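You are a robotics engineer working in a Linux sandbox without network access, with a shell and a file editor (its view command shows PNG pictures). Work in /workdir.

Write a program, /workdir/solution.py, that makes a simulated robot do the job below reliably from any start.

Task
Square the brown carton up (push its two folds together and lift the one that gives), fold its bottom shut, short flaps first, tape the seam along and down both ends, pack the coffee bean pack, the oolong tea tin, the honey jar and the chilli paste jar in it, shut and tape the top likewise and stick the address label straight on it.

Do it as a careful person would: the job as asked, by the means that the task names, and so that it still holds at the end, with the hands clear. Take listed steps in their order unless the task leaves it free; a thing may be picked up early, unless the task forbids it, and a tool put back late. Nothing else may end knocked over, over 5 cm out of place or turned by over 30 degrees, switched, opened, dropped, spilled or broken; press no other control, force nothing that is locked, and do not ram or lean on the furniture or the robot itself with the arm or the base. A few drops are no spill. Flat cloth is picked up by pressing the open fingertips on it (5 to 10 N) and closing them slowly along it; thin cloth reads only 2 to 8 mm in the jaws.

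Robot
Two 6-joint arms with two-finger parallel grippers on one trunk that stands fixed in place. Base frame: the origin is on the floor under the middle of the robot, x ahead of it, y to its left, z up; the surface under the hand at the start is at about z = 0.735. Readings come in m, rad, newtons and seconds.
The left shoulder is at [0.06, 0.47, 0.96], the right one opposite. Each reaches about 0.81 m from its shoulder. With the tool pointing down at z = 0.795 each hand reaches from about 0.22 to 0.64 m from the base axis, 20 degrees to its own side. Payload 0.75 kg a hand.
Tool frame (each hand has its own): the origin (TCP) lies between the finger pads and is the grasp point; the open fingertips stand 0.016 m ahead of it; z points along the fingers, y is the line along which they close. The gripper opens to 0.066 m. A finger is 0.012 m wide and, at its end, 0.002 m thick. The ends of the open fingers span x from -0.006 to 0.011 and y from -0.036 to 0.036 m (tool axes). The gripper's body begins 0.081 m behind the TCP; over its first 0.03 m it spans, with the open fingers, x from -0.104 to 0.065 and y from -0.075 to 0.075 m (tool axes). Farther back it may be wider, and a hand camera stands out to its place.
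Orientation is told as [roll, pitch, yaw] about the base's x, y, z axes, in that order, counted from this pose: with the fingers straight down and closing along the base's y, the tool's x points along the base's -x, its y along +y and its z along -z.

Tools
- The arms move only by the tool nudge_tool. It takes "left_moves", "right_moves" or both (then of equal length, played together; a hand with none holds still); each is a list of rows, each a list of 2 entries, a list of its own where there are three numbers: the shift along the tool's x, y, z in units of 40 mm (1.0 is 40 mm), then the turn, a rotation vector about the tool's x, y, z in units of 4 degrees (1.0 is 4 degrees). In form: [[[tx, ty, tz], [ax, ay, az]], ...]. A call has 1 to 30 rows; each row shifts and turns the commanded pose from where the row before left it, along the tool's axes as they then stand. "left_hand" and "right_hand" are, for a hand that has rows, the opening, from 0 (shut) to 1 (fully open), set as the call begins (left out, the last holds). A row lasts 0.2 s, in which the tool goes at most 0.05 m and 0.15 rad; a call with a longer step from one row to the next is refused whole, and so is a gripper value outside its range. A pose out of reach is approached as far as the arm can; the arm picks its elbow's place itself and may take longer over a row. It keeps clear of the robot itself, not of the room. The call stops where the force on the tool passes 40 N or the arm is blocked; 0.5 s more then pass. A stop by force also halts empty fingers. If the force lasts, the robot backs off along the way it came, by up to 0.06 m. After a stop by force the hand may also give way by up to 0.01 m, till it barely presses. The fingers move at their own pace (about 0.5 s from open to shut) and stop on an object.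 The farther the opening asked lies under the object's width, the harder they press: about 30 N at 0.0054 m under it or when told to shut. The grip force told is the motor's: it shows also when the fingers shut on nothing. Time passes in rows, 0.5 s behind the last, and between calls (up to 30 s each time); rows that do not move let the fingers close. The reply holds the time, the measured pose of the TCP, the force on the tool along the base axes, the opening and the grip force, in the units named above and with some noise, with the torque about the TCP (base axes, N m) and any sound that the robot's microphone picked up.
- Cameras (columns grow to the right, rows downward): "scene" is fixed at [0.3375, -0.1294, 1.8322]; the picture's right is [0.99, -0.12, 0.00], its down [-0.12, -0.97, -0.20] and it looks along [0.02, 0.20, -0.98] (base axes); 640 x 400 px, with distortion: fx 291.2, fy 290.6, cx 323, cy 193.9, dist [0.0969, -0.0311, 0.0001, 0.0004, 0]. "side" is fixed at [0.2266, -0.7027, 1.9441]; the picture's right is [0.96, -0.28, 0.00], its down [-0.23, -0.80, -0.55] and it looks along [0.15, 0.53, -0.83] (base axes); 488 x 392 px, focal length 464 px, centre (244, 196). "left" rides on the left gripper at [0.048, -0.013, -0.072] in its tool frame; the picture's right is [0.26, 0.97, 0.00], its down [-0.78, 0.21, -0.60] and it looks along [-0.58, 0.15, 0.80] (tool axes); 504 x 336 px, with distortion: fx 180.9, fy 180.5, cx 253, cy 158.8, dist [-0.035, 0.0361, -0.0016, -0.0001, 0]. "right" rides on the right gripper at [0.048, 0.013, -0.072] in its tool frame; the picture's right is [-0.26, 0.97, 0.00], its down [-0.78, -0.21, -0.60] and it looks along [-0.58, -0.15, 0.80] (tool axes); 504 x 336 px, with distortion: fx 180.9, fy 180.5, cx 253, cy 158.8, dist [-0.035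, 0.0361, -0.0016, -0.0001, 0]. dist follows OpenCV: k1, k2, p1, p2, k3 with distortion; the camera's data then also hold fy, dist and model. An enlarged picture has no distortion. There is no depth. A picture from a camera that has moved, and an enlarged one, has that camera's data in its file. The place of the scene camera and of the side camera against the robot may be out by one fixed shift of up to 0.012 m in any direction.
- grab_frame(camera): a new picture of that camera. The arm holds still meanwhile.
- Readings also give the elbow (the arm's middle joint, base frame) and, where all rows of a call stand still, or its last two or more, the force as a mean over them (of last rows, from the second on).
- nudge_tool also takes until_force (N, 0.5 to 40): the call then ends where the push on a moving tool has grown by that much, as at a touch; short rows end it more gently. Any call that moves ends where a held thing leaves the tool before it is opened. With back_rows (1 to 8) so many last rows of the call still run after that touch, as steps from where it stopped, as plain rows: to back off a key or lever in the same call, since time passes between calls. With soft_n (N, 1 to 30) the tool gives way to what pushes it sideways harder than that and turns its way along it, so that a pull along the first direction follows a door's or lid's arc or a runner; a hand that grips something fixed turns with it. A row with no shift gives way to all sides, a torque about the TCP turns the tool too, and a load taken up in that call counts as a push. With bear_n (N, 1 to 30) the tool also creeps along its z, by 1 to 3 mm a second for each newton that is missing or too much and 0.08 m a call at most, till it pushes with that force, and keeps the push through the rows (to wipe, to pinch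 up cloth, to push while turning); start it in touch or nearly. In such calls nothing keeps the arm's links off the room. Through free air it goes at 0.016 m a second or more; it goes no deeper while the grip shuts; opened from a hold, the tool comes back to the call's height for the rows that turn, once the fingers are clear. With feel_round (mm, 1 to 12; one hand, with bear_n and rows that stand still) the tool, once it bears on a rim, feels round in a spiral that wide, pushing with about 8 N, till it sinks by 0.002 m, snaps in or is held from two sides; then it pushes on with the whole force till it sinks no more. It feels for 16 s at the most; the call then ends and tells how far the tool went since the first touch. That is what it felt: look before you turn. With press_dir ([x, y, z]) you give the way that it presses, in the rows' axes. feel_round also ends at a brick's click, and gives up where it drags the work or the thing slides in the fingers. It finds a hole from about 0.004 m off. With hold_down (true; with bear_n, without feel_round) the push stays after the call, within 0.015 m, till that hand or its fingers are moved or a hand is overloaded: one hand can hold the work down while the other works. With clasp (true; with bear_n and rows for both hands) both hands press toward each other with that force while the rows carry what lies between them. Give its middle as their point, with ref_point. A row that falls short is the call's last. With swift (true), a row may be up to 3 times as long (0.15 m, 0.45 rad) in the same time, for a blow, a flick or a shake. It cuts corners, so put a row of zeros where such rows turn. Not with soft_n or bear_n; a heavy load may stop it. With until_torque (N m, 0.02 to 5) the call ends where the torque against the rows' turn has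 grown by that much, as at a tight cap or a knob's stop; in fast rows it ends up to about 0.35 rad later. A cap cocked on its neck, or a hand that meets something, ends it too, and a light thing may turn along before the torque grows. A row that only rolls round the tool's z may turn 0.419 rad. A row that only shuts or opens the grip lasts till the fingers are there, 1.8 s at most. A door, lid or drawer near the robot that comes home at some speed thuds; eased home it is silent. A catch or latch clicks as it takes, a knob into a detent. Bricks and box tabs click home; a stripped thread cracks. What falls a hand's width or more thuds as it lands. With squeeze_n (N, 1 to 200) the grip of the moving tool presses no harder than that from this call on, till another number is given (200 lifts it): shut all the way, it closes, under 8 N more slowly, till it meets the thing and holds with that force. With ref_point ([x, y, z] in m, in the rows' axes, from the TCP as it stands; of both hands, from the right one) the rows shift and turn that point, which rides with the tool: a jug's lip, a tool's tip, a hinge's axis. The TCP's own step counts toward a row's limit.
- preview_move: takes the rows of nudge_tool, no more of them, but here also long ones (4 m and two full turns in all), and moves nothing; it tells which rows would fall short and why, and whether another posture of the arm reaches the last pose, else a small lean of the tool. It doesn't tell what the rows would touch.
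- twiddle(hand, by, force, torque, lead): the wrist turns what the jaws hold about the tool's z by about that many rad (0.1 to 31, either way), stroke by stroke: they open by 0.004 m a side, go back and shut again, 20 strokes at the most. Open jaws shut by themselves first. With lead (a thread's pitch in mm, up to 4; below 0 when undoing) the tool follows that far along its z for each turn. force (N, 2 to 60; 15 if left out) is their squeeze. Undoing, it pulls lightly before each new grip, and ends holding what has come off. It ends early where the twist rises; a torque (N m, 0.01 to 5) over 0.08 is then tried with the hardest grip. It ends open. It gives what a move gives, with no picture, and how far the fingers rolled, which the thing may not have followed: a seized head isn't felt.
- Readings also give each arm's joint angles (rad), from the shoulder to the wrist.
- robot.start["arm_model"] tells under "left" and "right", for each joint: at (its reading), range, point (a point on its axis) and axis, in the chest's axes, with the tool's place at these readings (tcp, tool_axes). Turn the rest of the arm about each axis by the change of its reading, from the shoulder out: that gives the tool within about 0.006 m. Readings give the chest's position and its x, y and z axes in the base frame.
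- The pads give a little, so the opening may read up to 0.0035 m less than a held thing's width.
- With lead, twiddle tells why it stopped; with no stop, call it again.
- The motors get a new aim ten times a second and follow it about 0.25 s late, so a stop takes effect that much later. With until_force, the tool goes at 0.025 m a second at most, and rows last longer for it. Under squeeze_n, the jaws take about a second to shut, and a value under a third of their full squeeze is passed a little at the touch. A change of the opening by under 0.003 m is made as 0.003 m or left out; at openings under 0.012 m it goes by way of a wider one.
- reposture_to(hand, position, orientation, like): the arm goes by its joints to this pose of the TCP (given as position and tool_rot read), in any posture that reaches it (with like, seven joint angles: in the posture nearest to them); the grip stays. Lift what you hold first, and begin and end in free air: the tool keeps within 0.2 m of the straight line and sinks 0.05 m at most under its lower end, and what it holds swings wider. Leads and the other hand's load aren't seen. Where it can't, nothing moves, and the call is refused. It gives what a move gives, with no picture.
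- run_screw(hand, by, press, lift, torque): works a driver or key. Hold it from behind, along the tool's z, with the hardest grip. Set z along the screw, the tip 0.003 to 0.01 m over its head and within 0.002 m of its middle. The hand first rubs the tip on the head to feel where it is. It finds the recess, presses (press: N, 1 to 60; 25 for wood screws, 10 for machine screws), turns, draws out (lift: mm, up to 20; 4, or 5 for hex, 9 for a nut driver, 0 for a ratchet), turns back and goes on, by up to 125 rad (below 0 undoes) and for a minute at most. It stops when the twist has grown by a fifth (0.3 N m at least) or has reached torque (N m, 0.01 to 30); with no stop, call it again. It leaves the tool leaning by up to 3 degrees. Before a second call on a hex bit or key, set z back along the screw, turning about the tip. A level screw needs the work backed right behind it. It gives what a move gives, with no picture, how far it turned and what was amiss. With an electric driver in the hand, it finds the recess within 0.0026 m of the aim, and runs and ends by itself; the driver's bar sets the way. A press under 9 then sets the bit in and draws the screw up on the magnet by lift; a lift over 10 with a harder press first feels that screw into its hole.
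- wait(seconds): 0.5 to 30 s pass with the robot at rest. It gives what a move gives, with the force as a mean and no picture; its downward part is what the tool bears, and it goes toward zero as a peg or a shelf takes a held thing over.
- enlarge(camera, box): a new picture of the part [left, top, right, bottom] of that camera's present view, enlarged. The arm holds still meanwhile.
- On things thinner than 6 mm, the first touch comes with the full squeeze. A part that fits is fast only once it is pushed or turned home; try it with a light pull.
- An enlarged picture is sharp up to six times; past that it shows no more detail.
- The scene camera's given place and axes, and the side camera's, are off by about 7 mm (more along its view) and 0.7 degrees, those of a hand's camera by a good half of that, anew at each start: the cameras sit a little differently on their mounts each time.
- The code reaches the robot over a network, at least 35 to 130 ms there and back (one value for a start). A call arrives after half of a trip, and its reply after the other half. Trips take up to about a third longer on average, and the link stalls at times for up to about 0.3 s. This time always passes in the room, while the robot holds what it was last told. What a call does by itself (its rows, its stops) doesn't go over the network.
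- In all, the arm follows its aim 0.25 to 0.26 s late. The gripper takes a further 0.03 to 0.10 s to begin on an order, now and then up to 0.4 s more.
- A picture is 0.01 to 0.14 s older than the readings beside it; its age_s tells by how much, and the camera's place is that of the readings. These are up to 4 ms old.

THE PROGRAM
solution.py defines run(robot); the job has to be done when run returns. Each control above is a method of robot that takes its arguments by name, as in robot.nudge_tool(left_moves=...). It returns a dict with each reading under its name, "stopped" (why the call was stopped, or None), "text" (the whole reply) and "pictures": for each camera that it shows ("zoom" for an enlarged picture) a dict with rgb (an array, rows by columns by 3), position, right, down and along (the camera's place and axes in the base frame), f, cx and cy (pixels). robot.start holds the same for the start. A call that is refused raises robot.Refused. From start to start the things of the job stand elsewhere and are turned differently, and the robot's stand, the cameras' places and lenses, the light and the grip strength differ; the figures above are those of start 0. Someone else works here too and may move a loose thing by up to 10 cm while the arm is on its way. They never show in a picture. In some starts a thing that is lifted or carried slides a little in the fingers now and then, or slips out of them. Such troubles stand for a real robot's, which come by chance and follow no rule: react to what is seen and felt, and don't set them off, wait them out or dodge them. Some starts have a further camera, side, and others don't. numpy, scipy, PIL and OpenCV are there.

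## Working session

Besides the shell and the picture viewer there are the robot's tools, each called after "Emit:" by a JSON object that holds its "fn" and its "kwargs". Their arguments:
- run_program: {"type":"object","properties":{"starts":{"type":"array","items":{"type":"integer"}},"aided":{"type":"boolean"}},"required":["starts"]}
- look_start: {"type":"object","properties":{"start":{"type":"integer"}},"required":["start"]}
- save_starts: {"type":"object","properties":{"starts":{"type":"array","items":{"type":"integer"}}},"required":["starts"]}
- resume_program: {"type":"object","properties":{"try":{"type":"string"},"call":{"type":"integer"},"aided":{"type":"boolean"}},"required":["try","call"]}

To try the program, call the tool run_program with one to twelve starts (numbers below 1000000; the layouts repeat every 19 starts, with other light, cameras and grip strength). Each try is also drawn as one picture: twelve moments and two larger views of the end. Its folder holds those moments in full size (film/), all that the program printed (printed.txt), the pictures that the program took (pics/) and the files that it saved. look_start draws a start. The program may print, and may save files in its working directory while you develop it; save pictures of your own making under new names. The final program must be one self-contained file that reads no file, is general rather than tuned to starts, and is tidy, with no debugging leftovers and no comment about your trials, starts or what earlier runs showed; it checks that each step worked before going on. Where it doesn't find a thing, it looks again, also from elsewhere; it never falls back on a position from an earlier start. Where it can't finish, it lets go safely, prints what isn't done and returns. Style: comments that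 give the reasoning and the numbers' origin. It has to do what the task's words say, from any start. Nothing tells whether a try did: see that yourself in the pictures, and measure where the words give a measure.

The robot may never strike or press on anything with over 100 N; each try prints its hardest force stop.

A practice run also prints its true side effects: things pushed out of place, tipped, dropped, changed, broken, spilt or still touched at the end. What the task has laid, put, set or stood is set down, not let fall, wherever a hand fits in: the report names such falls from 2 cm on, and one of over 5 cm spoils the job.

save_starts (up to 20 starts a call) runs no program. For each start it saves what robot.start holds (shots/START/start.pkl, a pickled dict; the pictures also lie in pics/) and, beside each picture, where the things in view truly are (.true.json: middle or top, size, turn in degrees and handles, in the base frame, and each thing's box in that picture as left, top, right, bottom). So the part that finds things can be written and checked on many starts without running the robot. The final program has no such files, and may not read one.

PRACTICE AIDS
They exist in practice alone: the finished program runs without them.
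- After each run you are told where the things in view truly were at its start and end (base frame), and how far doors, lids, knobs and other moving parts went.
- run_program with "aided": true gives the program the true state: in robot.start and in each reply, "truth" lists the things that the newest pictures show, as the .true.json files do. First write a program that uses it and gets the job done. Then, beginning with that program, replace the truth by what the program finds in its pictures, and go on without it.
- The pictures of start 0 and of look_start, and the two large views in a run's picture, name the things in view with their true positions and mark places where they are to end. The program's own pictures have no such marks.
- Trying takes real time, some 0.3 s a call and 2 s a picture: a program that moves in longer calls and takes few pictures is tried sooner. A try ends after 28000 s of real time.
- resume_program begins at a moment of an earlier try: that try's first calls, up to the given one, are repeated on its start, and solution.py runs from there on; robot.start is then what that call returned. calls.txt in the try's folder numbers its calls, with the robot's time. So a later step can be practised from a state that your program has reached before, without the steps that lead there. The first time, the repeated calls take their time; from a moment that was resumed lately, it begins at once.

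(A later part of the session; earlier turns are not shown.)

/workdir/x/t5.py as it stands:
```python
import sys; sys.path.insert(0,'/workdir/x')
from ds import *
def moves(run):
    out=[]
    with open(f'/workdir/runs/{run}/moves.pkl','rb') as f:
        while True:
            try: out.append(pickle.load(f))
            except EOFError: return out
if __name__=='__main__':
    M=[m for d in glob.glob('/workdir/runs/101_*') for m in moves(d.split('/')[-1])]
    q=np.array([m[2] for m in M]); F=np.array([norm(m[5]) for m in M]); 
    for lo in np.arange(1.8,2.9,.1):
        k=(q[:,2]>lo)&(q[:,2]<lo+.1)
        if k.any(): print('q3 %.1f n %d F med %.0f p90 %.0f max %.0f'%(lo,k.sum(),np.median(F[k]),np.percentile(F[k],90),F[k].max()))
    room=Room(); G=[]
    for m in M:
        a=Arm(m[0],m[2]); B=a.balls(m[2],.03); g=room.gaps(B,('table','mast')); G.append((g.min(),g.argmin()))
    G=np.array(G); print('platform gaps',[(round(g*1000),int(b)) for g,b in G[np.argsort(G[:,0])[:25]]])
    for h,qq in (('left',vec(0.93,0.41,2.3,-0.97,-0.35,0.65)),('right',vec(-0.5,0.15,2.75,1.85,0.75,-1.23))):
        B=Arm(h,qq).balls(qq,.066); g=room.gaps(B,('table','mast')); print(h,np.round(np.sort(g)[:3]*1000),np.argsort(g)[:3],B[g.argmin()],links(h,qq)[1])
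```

```bash
cd /workdir; grep ">\|width\|heard" runs/104_start51/log.txt | cut -c1-170; X='STOCK\|SET\|FLAT\|PUSH' C=220 ./S 102 carry1 24 47 46 48
```

```text
left_width: 0.0255
right_width: 0.0255
   > #193 back: [0.313 0.097 0.933] yaw -1.1 tilt 3 skew 1 up [ 0  0 -4 -4] low [0 0 0 0] [-2  3 -4] [-2  0  0] [0.0255, 0.0255]
   > #195 aside: [0.325 0.105 0.912] yaw -5.4 tilt 0 skew 3 up [ 0  0 -1 -1] low [0 0 0 0] [ 0  1 -4] [ 0 -2  2] [0.0253, 0.0253]
   > #197 aside: [0.325 0.105 0.912] yaw -5.3 tilt 0 skew 3 up [ 0  0 -1 -1] low [1 0 0 0] [-2  0 -1] [ 0 -2  3] [0.0253, 0.0253]
   > #199 aside: [0.325 0.105 0.912] yaw -5.4 tilt 0 skew 3 up [ 0  0 -1 -1] low [0 0 0 0] [-2  1 -1] [-1  1 -1] [0.0253, 0.0253]
== 47
STEP carry1
 CARTON #220 [0.26, 0.26] [0.404 -0.016 0.912] yaw 0.4 tilt 0 skew -2 up [-1 0 0 3] err [-2 0 0 -1 -1 -1 0 3]
STEP short1
 CARTON #230 [0.29, 0.23] [0.405 -0.016 0.912] yaw 1.1 tilt 0 skew -2 up [0 -1 45 42] err [0 0 0 0 0 -2 1 -1]
STEP long1
 CHOICE take the far flap 0.67 (1, 1)
 !! MISHAP long1 the fingers do not hold what they should
 > #241 mishap: [0.376 -0. 0.912] yaw -16.7 tilt 0 skew -2 up [3 0 81 82] low [0 0 0 1] [-1 -3 11] [7 1 13] [0.0088, 0.0]
#243 t=462.9 l [0.476 0.073 0.918] e[0 -1 11] r[-0.8 -2.4 -2.5] F[-0.5 2.7 2. ] w0.0269 0.0 q[0.56 0.56 1.4 0.87 0.88 1.59]
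 !! ['attempt', 'let_go'] ["left hand out of reach, approached as far as the arm can: row 1 (row 1: the arm can't take that pose from this posture; short by 0.0 m and 0.07 rad)"]
 CARTON #248 WIDE [0.28] [0.378 -0.01 0.912] yaw -7.3 tilt 0 skew 3 up [-1 -2 45 45] no truth
 CHOICE take the far flap 0.87 (1, 1)
 > #261 forked: [0.355 -0.001 0.912] yaw -22.8 tilt 0 skew -2 up [2 -1 79 83] low [0 0 0 1] [0 -4 11] [6 0 13] [0.0073, 0.0]
 > #264 right off: [0.38 -0.032 0.92 ] yaw -5.2 tilt 6 skew 2 up [27 -1 81 87] low [1 0 0 0] [0 -11 18] [1 2 1] [0.0046, 0.0]
 > #271 near shut: [0.399 -0.023 0.92 ] yaw -2.8 tilt 6 skew -0 up [34 41 86 86] low [1 -8 0 0] [14 4 17] [-22 22 35] [0.0024, 0.0]
 > #283 far shut: [0.459 -0.015 0.912] yaw 11.7 tilt 0 skew 0 up [16 16 80 80] [4 1 10] [0 -2 -6] [0.0, 0.0]
 CARTON #287 [0.13, 0.17, 0.09] [0.427 -0.02 0.912] yaw 11.1 tilt 0 skew 1 up [-9 92 77 98] !! err [-32 -5 -1 1 -24 76 -3 19]
 !! MOVED carton 0.13 0.17 54 5.8
 CARTON #299 [0.19] [0.483 -0.001 0.912] yaw 22.6 tilt 0 skew 2 up [15 68 77 91] !! err [2 -1 1 2 0 53 -3 11]
 !! MOVED carton 0.07 0.19 32 6.5
 CARTON #307 [0.2] [0.525 0.03 0.912] yaw 40.9 tilt 0 skew -0 up [12 82 84 80] !! err [0 1 -1 0 -2 68 5 1]
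 CHOICE bend the long flaps -0.4 None
WHY bend the long flaps -9.10 (50, (1, 1)) | left slack 0.16 @13/14 [0.7 0.5 1.1 0.1 0.8 2.9] | right no track [-9, -9, -9, -9, -9, -9, -9, -9, -9, -9]
 !! MISHAP long1 there is no room or reach to bend the long flaps
== 46
STEP carry1
 CARTON #237 [0.25, 0.13] [0.4 0.042 0.912] yaw -0.0 tilt 0 skew -3 up [0 -2 6 -3] err [-1 2 0 0 0 -2 6 -3]
STEP short1
 CARTON #247 [0.31, 0.25] [0.401 0.041 0.912] yaw 0.2 tilt 0 skew -2 up [1 -3 46 45] err [0 0 0 -1 1 -3 1 1]
STEP long1
 > #259 forked: [0.382 0.054 0.912] yaw -12.9 tilt 0 skew -2 up [4 0 82 81] [-1 -3 9] [7 -1 13] [0.0065, 0.0]
 > #262 right off: [0.4 0.042 0.918] yaw -2.1 tilt 4 skew 2 up [32 0 82 87] low [1 0 0 0] [-1 -4 13] [0 1 0] [0.0032, 0.0]
 > #268 near shut: [0.419 0.051 0.917] yaw 2.2 tilt 4 skew 0 up [35 38 86 86] low [1 -6 0 0] [13 13 12] [-23 20 37] [0.0027, 0.0]
#274 t=527.2 l [0.51 0.143 0.973] e[-21 27 57] r[26.5 80.3 67. ] F[-2.3 0.5 -1.1] w0.0 25.7 q[0.32 0.4 1.35 0.87 1.3 0.16]
 !! ['fold_long', 'travel', 'swing'] ['stopped in row 18 (left hand): the held thing left the tool; the commanded pose is now the measured one']
 !! MISHAP long1 a thing has slipped out of the fingers
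 > #275 mishap: [0.489 0.123 0.912] yaw 6.8 tilt 0 skew 0 up [12 12 77 77] low [0 1 0 0] [0 0 0] [1 -3 -5] [0.0, 0.0]
 CARTON #279 WIDE [0.17, 0.25, 0.27] [0.479 0.123 0.912] yaw 6.5 tilt 0 skew 1 up [7 17 76 75] no truth
 REVIEW honey jar 0.22 [-0. 11.]
 SEEN WIDE honey jar 0.9 [0.36 0.492 0.74 ] 0 moved [-2. 9. 0.] err [-1.3 -0.2 -0. ] 
 CHOICE bend the long flaps -0.4 None
WHY bend the long flaps -9.01 (42, (1, 1)) | right no track [-9, 0.06, 0.25, 0.32, 0.38, 0.42, 0.45, 0.41, 0.34, -0.09]
 !! MISHAP long1 there is no room or reach to bend the long flaps
 > #281 mishap: ? [-4 -1 -1] [-4 2 -5] [0.0, 0.0]
 CHOICE bend the long flaps -0.4 None
WHY bend the long flaps -9.01 (42, (1, 1)) | right no track [-9, 0.06, 0.25, 0.32, 0.38, 0.42, 0.45, 0.41, 0.34, -0.09]
 !! MISHAP long1 there is no room or reach to bend the long flaps
 > #282 mishap: ? [-4 -1 -1] [-4 2 -5] [0.0, 0.0]
TROUBLE long1 could not long1
== 48
STEP carry1
 CARTON #227 [0.3, 0.14] [0.402 0.038 0.912] yaw 0.6 tilt 0 skew -3 up [-1 -1 0 1] err [-1 1 0 0 -1 -1 0 1]
STEP short1
 CARTON #239 [0.3, 0.26] [0.402 0.038 0.912] yaw 0.4 tilt 0 skew -2 up [0 -2 47 44] err [0 0 0 0 0 -2 3 -1]
STEP long1
 !! MISHAP long1 the fingers do not hold what they should
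 > #249 mishap: [0.379 0.052 0.912] yaw -16.2 tilt 0 skew -2 up [3 -1 79 80] [2 -5 10] [4 1 15] [0.0085, 0.0]
 CARTON #256 WIDE [0.31] [0.374 0.053 0.912] yaw -14.2 tilt 0 skew 1 up [1 -3 48 44] no truth
 CHOICE take the far flap 0.36 (1, 1)
 > #268 forked: [0.362 0.056 0.912] yaw -21.8 tilt 0 skew 3 up [0 -2 76 90] [-1 -5 7] [3 2 7] [0.0036, 0.0]
 > #271 right off: [0.365 0.056 0.913] yaw -20.5 tilt 0 skew 3 up [37 -1 84 93] low [2 0 0 0] [-2 -3 1] [0 1 1] [0.0032, 0.0]
 > #279 near shut: [0.372 0.055 0.914] yaw -17.4 tilt 1 skew 2 up [37 90 90 90] low [2 -1 0 0] [2 1 2] [-6 8 23] [0.003, 0.0]
 > #289 far shut: [0.376 0.053 0.912] yaw -16.5 tilt 0 skew 3 up [90 90 90 90] low [0 -2 0 0] [5 0 12] [-2 6 23] [0.0, 0.0]
 CARTON #293 [0.23, 0.22, 0.24] [0.374 0.053 0.912] yaw -16.1 tilt 0 skew 2 up [44 74 75 83] !! err [0 2 0 0 -1 22 -13 -5]
STEP tape1a
 CARTON #306 [0.24, 0.24] [0.391 0.039 0.912] yaw 1.2 tilt 0 skew 2 up [44 80 73 81] !! err [0 0 0 0 -1 28 -15 -7]
 SEEN gun 0.89 [0.51 -0.163 0.764] 0 moved [-0. -0. 0.] err None 
 CHOICE take the tape gun 0.53 0
 GUN 0.34 phi 24 [-7. -1.] [-3. 0.] [-1 -1 -3 2 -3 -2]
 CARTON #327 [0.29, 0.22] [0.392 0.036 0.912] yaw 1.3 tilt 0 skew 2 up [94 88 83 106] err [0 -2 0 0 6 -2 -7 16]
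 GUN 0.35 phi 25 [-7. -0.] [-3. 1.] [-1 1 -3 0 -1 -3]
 #337 heard: rip
 #338 heard: rip, rip
 RIPS 3 [2. -8. -5.]
```

```bash
cd /workdir && for s in runs/102_start* runs/101_start*; do grep -B3 "forked" $s/log.txt | grep "CARTON\|forked" | sed "s/.*CARTON #[0-9]* \(WIDE \)\?\[[^]]*\] \(\[[^]]*\]\) yaw \([^ ]*\) tilt 0 skew \([^ ]*\).*err \[ *[^ ]* *[^ ]* *[^ ]* *\([^ ]*\).*/${s#runs/} before: \2 yaw \3 skew \4 (err \5)/; s/.*forked: /   /; s/low \[[^]]*\]//; s/tilt 0//" | sed 's/  */ /g' | tr '\n' ' ' | sed 's/ 10[12]_/\n&/g'; echo; done | grep -v '^$' | cut -c1-200; cat x/t6.py
```

```text
 [0.373 0.006 0.912] yaw -17.9 skew -2 up [ 3 0 85 86] [ 0 -3 12] [ 7 0 14] [0.0081, 0.0] 
 [ 0.379 -0.005 0.912] yaw -14.1 skew -1 up [ 1 -1 82 81] [ 1 -2 9] [ 5 1 12] [0.007, 0.0]  [ 0.399 -0.017 0.838] yaw -4.0 skew 0 up [-1 -9 80 81] [3 0 6] [ 7 0 13] [0.0027, 0.0] 
 [0.384 0.107 0.912] yaw -13.0 skew -1 up [ 4 0 83 81] [ 1 -4 7] [ 6 -1 14] [0.0059, 0.0]  [0.4 0.101 0.838] yaw -3.9 skew 1 up [ -1 -10 86 86] [ 3 -1 6] [ 7 1 14] [0.0026, 0.0] 
 [0.382 0.054 0.912] yaw -12.9 skew -2 up [ 4 0 82 81] [-1 -3 9] [ 7 -1 13] [0.0065, 0.0] 
 CARTON #248 WIDE [0.28] [ 0.378 -0.01 0.912] yaw -7.3 skew 3 up [-1 -2 45 45] no truth  [ 0.355 -0.001 0.912] yaw -22.8 skew -2 up [ 2 -1 79 83] [ 0 -4 11] [ 6 0 13] [0.0073, 0.0] 
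 CARTON #256 WIDE [0.31] [0.374 0.053 0.912] yaw -14.2 skew 1 up [ 1 -3 48 44] no truth  [0.362 0.056 0.912] yaw -21.8 skew 3 up [ 0 -2 76 90] [-1 -5 7] [3 2 7] [0.0036, 0.0]  [0.4 0.091 0.838] yaw -7
 [0.378 0.06 0.912] yaw -12.9 skew -2 up [ 2 0 82 83] [ 0 -2 8] [ 5 0 12] [0.0068, 0.0]  [0.399 0.058 0.838] yaw -7.1 skew -1 up [ -1 -13 85 87] [ 3 -2 8] [ 7 1 14] [0.0028, 0.0] 
 [0.384 0.062 0.912] yaw -11.1 skew -2 up [ 3 0 82 80] [ 1 -3 8] [ 5 -2 12] [0.0057, 0.0] 
 [0.392 0.018 0.912] yaw 0.0 skew 3 up [-1 -1 73 99] [-1 -2 4] [-1 0 -1] [0.0022, 0.0]  [0.399 0.015 0.838] yaw -4.3 skew -1 up [-1 -3 74 91] [ 1 -1 2] [1 3 1] [0.0024, 0.0] 
 [0.402 0.019 0.912] yaw 2.2 skew 3 up [ 0 0 77 97] [ 1 -2 2] [-1 0 -1] [0.0026, 0.0]  [0.4 0.016 0.838] yaw -5.2 skew -2 up [-2 -4 81 90] [-1 -1 -1] [0 1 0] [0.0024, 0.0] 
 [0.407 0.015 0.912] yaw 0.8 skew 3 up [ 0 -1 74 108] [ 0 -5 5] [ -9 7 -11] [0.0022, 0.0]  [0.399 0.014 0.838] yaw -3.1 skew 1 up [-1 -2 69 90] [1 0 5] [1 1 0] [0.0022, 0.0] 
 [ 0.4 -0.013 0.912] yaw 0.1 skew 3 up [ 0 1 72 91] [ 1 -1 2] [-3 2 1] [0.0027, 0.0]  [ 0.4 -0.017 0.838] yaw -3.5 skew 0 up [-1 -4 75 90] [ 0 -1 1] [-1 2 1] [0.0025, 0.0] 
 [0.398 0.023 0.912] yaw 0.1 skew 3 up [ 0 0 73 90] [0 0 1] [1 2 1] [0.0022, 0.0] 
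 [ 0.393 -0.013 0.912] yaw 2.0 skew 3 up [ -1 -1 91 110] [-7 -7 -4] [ -9 6 -12] [0.0026, 0.0]  CARTON #150 WIDE [0.24] [0.402 0.097 0.912] yaw 15.1 skew 4 up [ 0 5 55 64] no truth  [0.404 0.093 0.911]
import sys; sys.path.insert(0,'/workdir/x')
from t5 import *
for d in sorted(glob.glob('/workdir/runs/%s_*'%sys.argv[1])):
    run=d.split('/')[-1]; rs=records(d); M=moves(run); used=0
    for i,r in enumerate(rs):
        if r['name']=='forked':
            pre=[p for p in rs[:i] if p['kind']=='look' and p['true']][-2:]
            q=r['q']; job=pickle.load(open(d+'/ck_ready.pkl','rb'))[0]
            k=[j for j,m in enumerate(M) if m[0]=='left' and np.abs(m[2]+job.rig.arms['left'].offset-q['left']).max()<1e-6]
            if not k: continue
            k=k[0]; g=M[k][3]; j=min(j for j in range(k-12,k+1) if M[j][0]=='left' and np.allclose(M[j][3],g))
            f=lambda m:f"{np.round((forward(m[0],m[2])[0]-forward(m[0],m[3])[0])*1000).astype(int)} F{np.round(m[5]).astype(int)}"
            nxt=next((p for p in rs[i+1:] if p['kind']=='note'),None)
            print(run[4:],r['step'],'skew',[round(p['true'].skew,1) for p in pre],'%.1f'%r['true'].skew,np.round(r['true'].upper).astype(int),'L',f(M[j]),'R',f(M[j+1]),'|',nxt['name'],nxt['true'] and round(nxt['true'].upper[0]))
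```

```bash
cd /workdir && X='STOCK\|SET\|FLAT\|PUSH\|heard: rip\|rolled' C=230 ./S 102 tape1a 24 56 42;  X='STOCK\|SET\|FLAT\|PUSH' C=230 ./S 102 up1 6 49; X='STOCK\|SET\|FLAT\|PUSH' C=230 ./S 102 carry2 28 40
```

```text
== 56
STEP tape1a
 CARTON #313 [0.26, 0.25] [0.413 0.051 0.912] yaw 0.4 tilt 0 skew -0 up [46 51 54 78] err [-1 0 0 0 0 2 -33 -9]
 SEEN gun 0.83 [0.494 -0.147 0.764] -2 moved [-0. 0. 0.] err None 
 GUN 0.34 phi 23 [-7. -2.] [-2. 1.] [-1 2 -1 1 1 -3]
 CARTON #335 [0.24, 0.2] [0.413 0.05 0.912] yaw 0.6 tilt 0 skew -0 up [86 93 82 66] err [-1 -2 0 0 -3 3 -8 -24]
 GUN 0.33 phi 25 [-8. -2.] [-3. 1.] [3 2 1 5 0 2]
 RIPS 2 [4. -7. -5.]
 GUN 0.32 phi 26 [-8. -3.] [-3. 2.] [3 1 1 4 1 3]
 GUN 0.29 phi 27 [-8. -2.] [-4. 2.] [3 0 1 5 -2 3]
 #360 heard: snap
 RIPS 1 [1. -1. 9.]
 GUN 0.29 phi 27 [-8. -2.] [-3. 1.] [3 0 2 5 -3 4]
#368 t=686.9 r [0.414 -0.17 0.823] e[4 -1 7] r[0.1 -1.3 0.4] F[0.7 0.9 0.9] w0.0 25.4 q[0.87 0.43 1.86 -0.62 0.61 -1.86]
 !! ['return_gun', 'travel', 'swing'] ['stopped in row 3 (right hand): the held thing left the tool; the commanded pose is now the measured one']
 !! MISHAP tape1a a thing has slipped out of the fingers
 > #369 mishap: [0.408 0.056 0.912] yaw -0.3 tilt 0 skew -0 up [90 90 90 90] [2 2 5] [0 0 0] [0.0658, 0.0]
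 CARTON #374 WIDE [0.27, 0.25] [0.407 0.055 0.912] yaw 0.1 tilt 0 skew -0 up [90 90 90 90] no truth
 REVIEW gun 0.19 [-11. -30.]
 SEEN WIDE gun 0.82 [0.482 -0.177 0.764] 6 moved [-11. -30. 0.] err None 
STEP turn1
 CARTON #385 [0.23, 0.07] [0.399 0.024 0.912] yaw -260.2 tilt 0 skew 1 up [90 90 90 90] err [-2 0 0 1 0 0 0 0]
 CARTON #393 [0.24, 0.12] [0.392 0.021 0.912] yaw -175.9 tilt 0 skew 1 up [90 90 90 90] err [-1 0 0 1 0 0 0 0]
STEP tape1b
 SEEN gun 0.8 [0.482 -0.177 0.764] 6 moved [-0. -0. 0.] err None 
== 42
STEP tape1a
 CARTON #303 [0.22, 0.22] [0.403 0.018 0.912] yaw 0.1 tilt 0 skew 2 up [44 84 81 78] !! err [0 0 0 2 -1 33 -6 -8]
 SEEN gun 0.76 [0.442 -0.289 0.764] 4 moved [0. 0. 0.] err None 
#319 t=596.7 r [0.401 -0.318 0.843] e[0 -1 1] r[0.1 -0.1 -0.3] F[-0.4 -0.3 0.9] w0.0035 0.0 q[0.4 0.27 1.98 0.06 0.88 -2.81]
 !! ['tape', 'take_gun', 'play'] ['stopped in row 10 (right hand): the held thing left the tool; the commanded pose is now the measured one']
 !! MISHAP tape1a a thing has slipped out of the fingers
 > #320 mishap: [0.403 0.018 0.912] yaw 0.0 tilt 0 skew -0 up [87 89 90 90] [5 -3 20] [0 0 0] [0.0651, 0.0035]
#321 t=599.5 r [0.371 -0.32 0.768] e[16 5 35] r[1.1 -2.9 -0.8] F[1.1 0.5 1.5] w0.0 17.4 q[0.43 0.31 2.1 0.05 0.67 -2.76]
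 !! ['attempt', 'let_go'] ['stopped in row 11 (right hand): the force on the tool passed its limit at 49 N (the readings are from after the stop); the commanded pose is now the measured one']
 CARTON #328 WIDE [0.22, 0.23] [0.405 0.018 0.912] yaw -0.2 tilt 0 skew -0 up [90 88 109 107] no truth
 REVIEW gun 0.2 [5. -15.]
 SEEN WIDE gun 0.82 [0.444 -0.304 0.764] 6 moved [2. -15. 0.] err None 
 SEEN gun 0.76 [0.444 -0.304 0.764] 6 moved [0. -0. 0.] err None 
 CHOICE take the tape gun 0.61 0
 GUN 0.35 phi 32 [-9. 1.] [-4. 1.] [1 2 -2 3 -1 -4]
 CARTON #350 [0.27, 0.25] [0.405 0.016 0.912] yaw -0.4 tilt 0 skew 1 up [85 90 81 109] err [0 -2 0 1 -4 -1 -9 19]
 GUN 0.36 phi 37 [-15. -1.] [-3. 1.] [2 2 -1 4 -1 0]
 GUN 0.37 phi 36 [-17. 2.] [-5. 1.] [4 3 -4 6 -2 -3]
 RIPS 2 [1. -4. -5.]
 GUN 0.37 phi 37 [-16. -1.] [-5. 2.] [2 2 -2 4 -1 0]
 GUN 0.34 phi 37 [-15. -3.] [-2. 1.] [0 0 1 3 -2 2]
 RIPS 4 [-0. -0. 8.]
 #381 heard: snap
 GUN 0.35 phi 37 [-15. -3.] [-1. 0.] [0 0 0 3 -3 2]
== 49
STEP up1
 CHOICE move the carton -0.4 None
WHY move the carton -9.05 (28, (1, 1)) | left no track [-9, -9, -9, -0.08, -0.01, 0.04, 0.07, 0.1, 0.13, 0.16, 0.18, 0.11, 0.16] | right no track [-9, -9, -0.0, 0.04, 0.07, 0.09, 0.12, 0.14, 0.16, 0.17, 0.19, 0.13, 0.18]
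 !! MISHAP up1 there is no room or reach to move the carton
 > #178 mishap: [0.437 0.002 0.814] yaw -1.3 tilt 90 skew 3 up [0 1 0 0] [2 1 2] [1 -1 1] [0.066, 0.0657]
 CARTON #180 WIDE [0.33] [0.437 -0.001 0.813] yaw -1.2 tilt 90 skew 2 no truth
== 40
STEP carry2
 CARTON #516 [0.3, 0.3] [0.403 -0.013 0.838] yaw -0.7 tilt 0 skew -2 up [-2 1 -31 -31] low [90 90 90 90] err [-1 0 0 0 -1 -1 1 0]
STEP splay
 CARTON #526 [0.3, 0.3] [0.405 -0.012 0.838] yaw -8.1 tilt 0 skew -1 up [-28 -28 -28 -32] low [90 90 90 90] err [-1 0 0 0 -2 -1 1 -1]
STEP coffee
 CARTON #528 [0.3] [0.405 -0.013 0.838] yaw -7.6 tilt 0 skew -1 up [-28 -28 -28 -32] low [90 90 90 90] err [-1 0 1 1 -2 -1 0 -1]
 SEEN coffee bean pack 0.92 [0.44 0.301 0.74 ] 174 moved [-2. 3. 0.] err [-0.4 -0.5 1.6] 
 CHOICE pack the coffee bean pack 0.84 (30, 1, 180)
 > #543 down: [0.405 -0.013 0.838] yaw -8.6 tilt 0 skew -2 up [-26 -28 -28 -31] low [90 90 90 90][[0.3925, -0.1008, 0.782], np.float64(171.4), 0)] [0 -1 1] [1 -2 3] [0.0505, 0.0]
 CARTON #547 [0.3] [0.405 -0.013 0.838] yaw -7.9 tilt 0 skew -0 up [-28 -28 -27 -32] low [90 90 90 90] err [-1 0 1 1 -2 -1 1 0]
 PACKED ('coffee bean pack', 0.27, [-0., 0.])
STEP chilli
 SEEN chilli paste jar 0.79 [0.362 0.401 0.74 ] 0 moved [0. 4. 0.] err [0.4 -0.9 0. ] 
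 CHOICE pack the chilli paste jar 0.54 (20, 1, 150)
 > #563 down: [0.405 -0.013 0.838] yaw -8.6 tilt 0 skew -2 up [-26 -28 -27 -31] low [90 90 90 90][[0.4001, -0.0558, 0.767], np.float64(15.4), 1)] [1 -2 1] [1 -3 2] [0.0502, 0.0]
 CARTON #567 [0.29] [0.406 -0.013 0.838] yaw -8.0 tilt 0 skew -1 up [-27 -29 -28 -32] low [90 90 90 90] err [0 0 1 1 -1 -1 0 0]
 PACKED ('chilli paste jar', 0.23, [3., -3.])
STEP honey
 SEEN honey jar 0.84 [0.45 0.39 0.74] 0 moved [0. 3. 0.] err [-1.7 -0.6 0. ] 
 CHOICE pack the honey jar 0.95 (10, 1, 0)
 > #584 down: [0.405 -0.013 0.838] yaw -8.6 tilt 0 skew -2 up [-26 -28 -28 -32] low [90 90 90 90][[0.4057, -0.0007, 0.77], np.float64(163.4), 0)] [-1 0 0] [1 -3 2] [0.0473, 0.0]
 CARTON #588 [0.29] [0.405 -0.013 0.838] yaw -8.0 tilt 0 skew -1 up [-27 -29 -28 -31] low [90 90 90 90] err [0 -1 1 1 -1 -2 0 0]
 PACKED ('honey jar', 0.28, [-3., 2.])
STEP oolong
 SEEN oolong tea tin 0.64 [0.351 0.313 0.74 ] 0 moved [-1. 1. 0.] err [0.7 0.2 0. ] 
 > #603 down: [0.405 -0.013 0.838] yaw -8.6 tilt 0 skew -2 up [-26 -28 -28 -31] low [90 90 90 90][[0.4142, 0.0593, 0.778], np.float64(164.4), 0)] [0 0 1] [1 -3 2] [0.049, 0.0]
 CARTON #607 [0.29] [0.406 -0.013 0.838] yaw -8.1 tilt 0 skew -1 up [-26 -29 -28 -31] low [90 90 90 90] err [0 -1 0 0 -1 -2 0 0]
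 PACKED ('oolong tea tin', 0.24, [-1., 0.])
```

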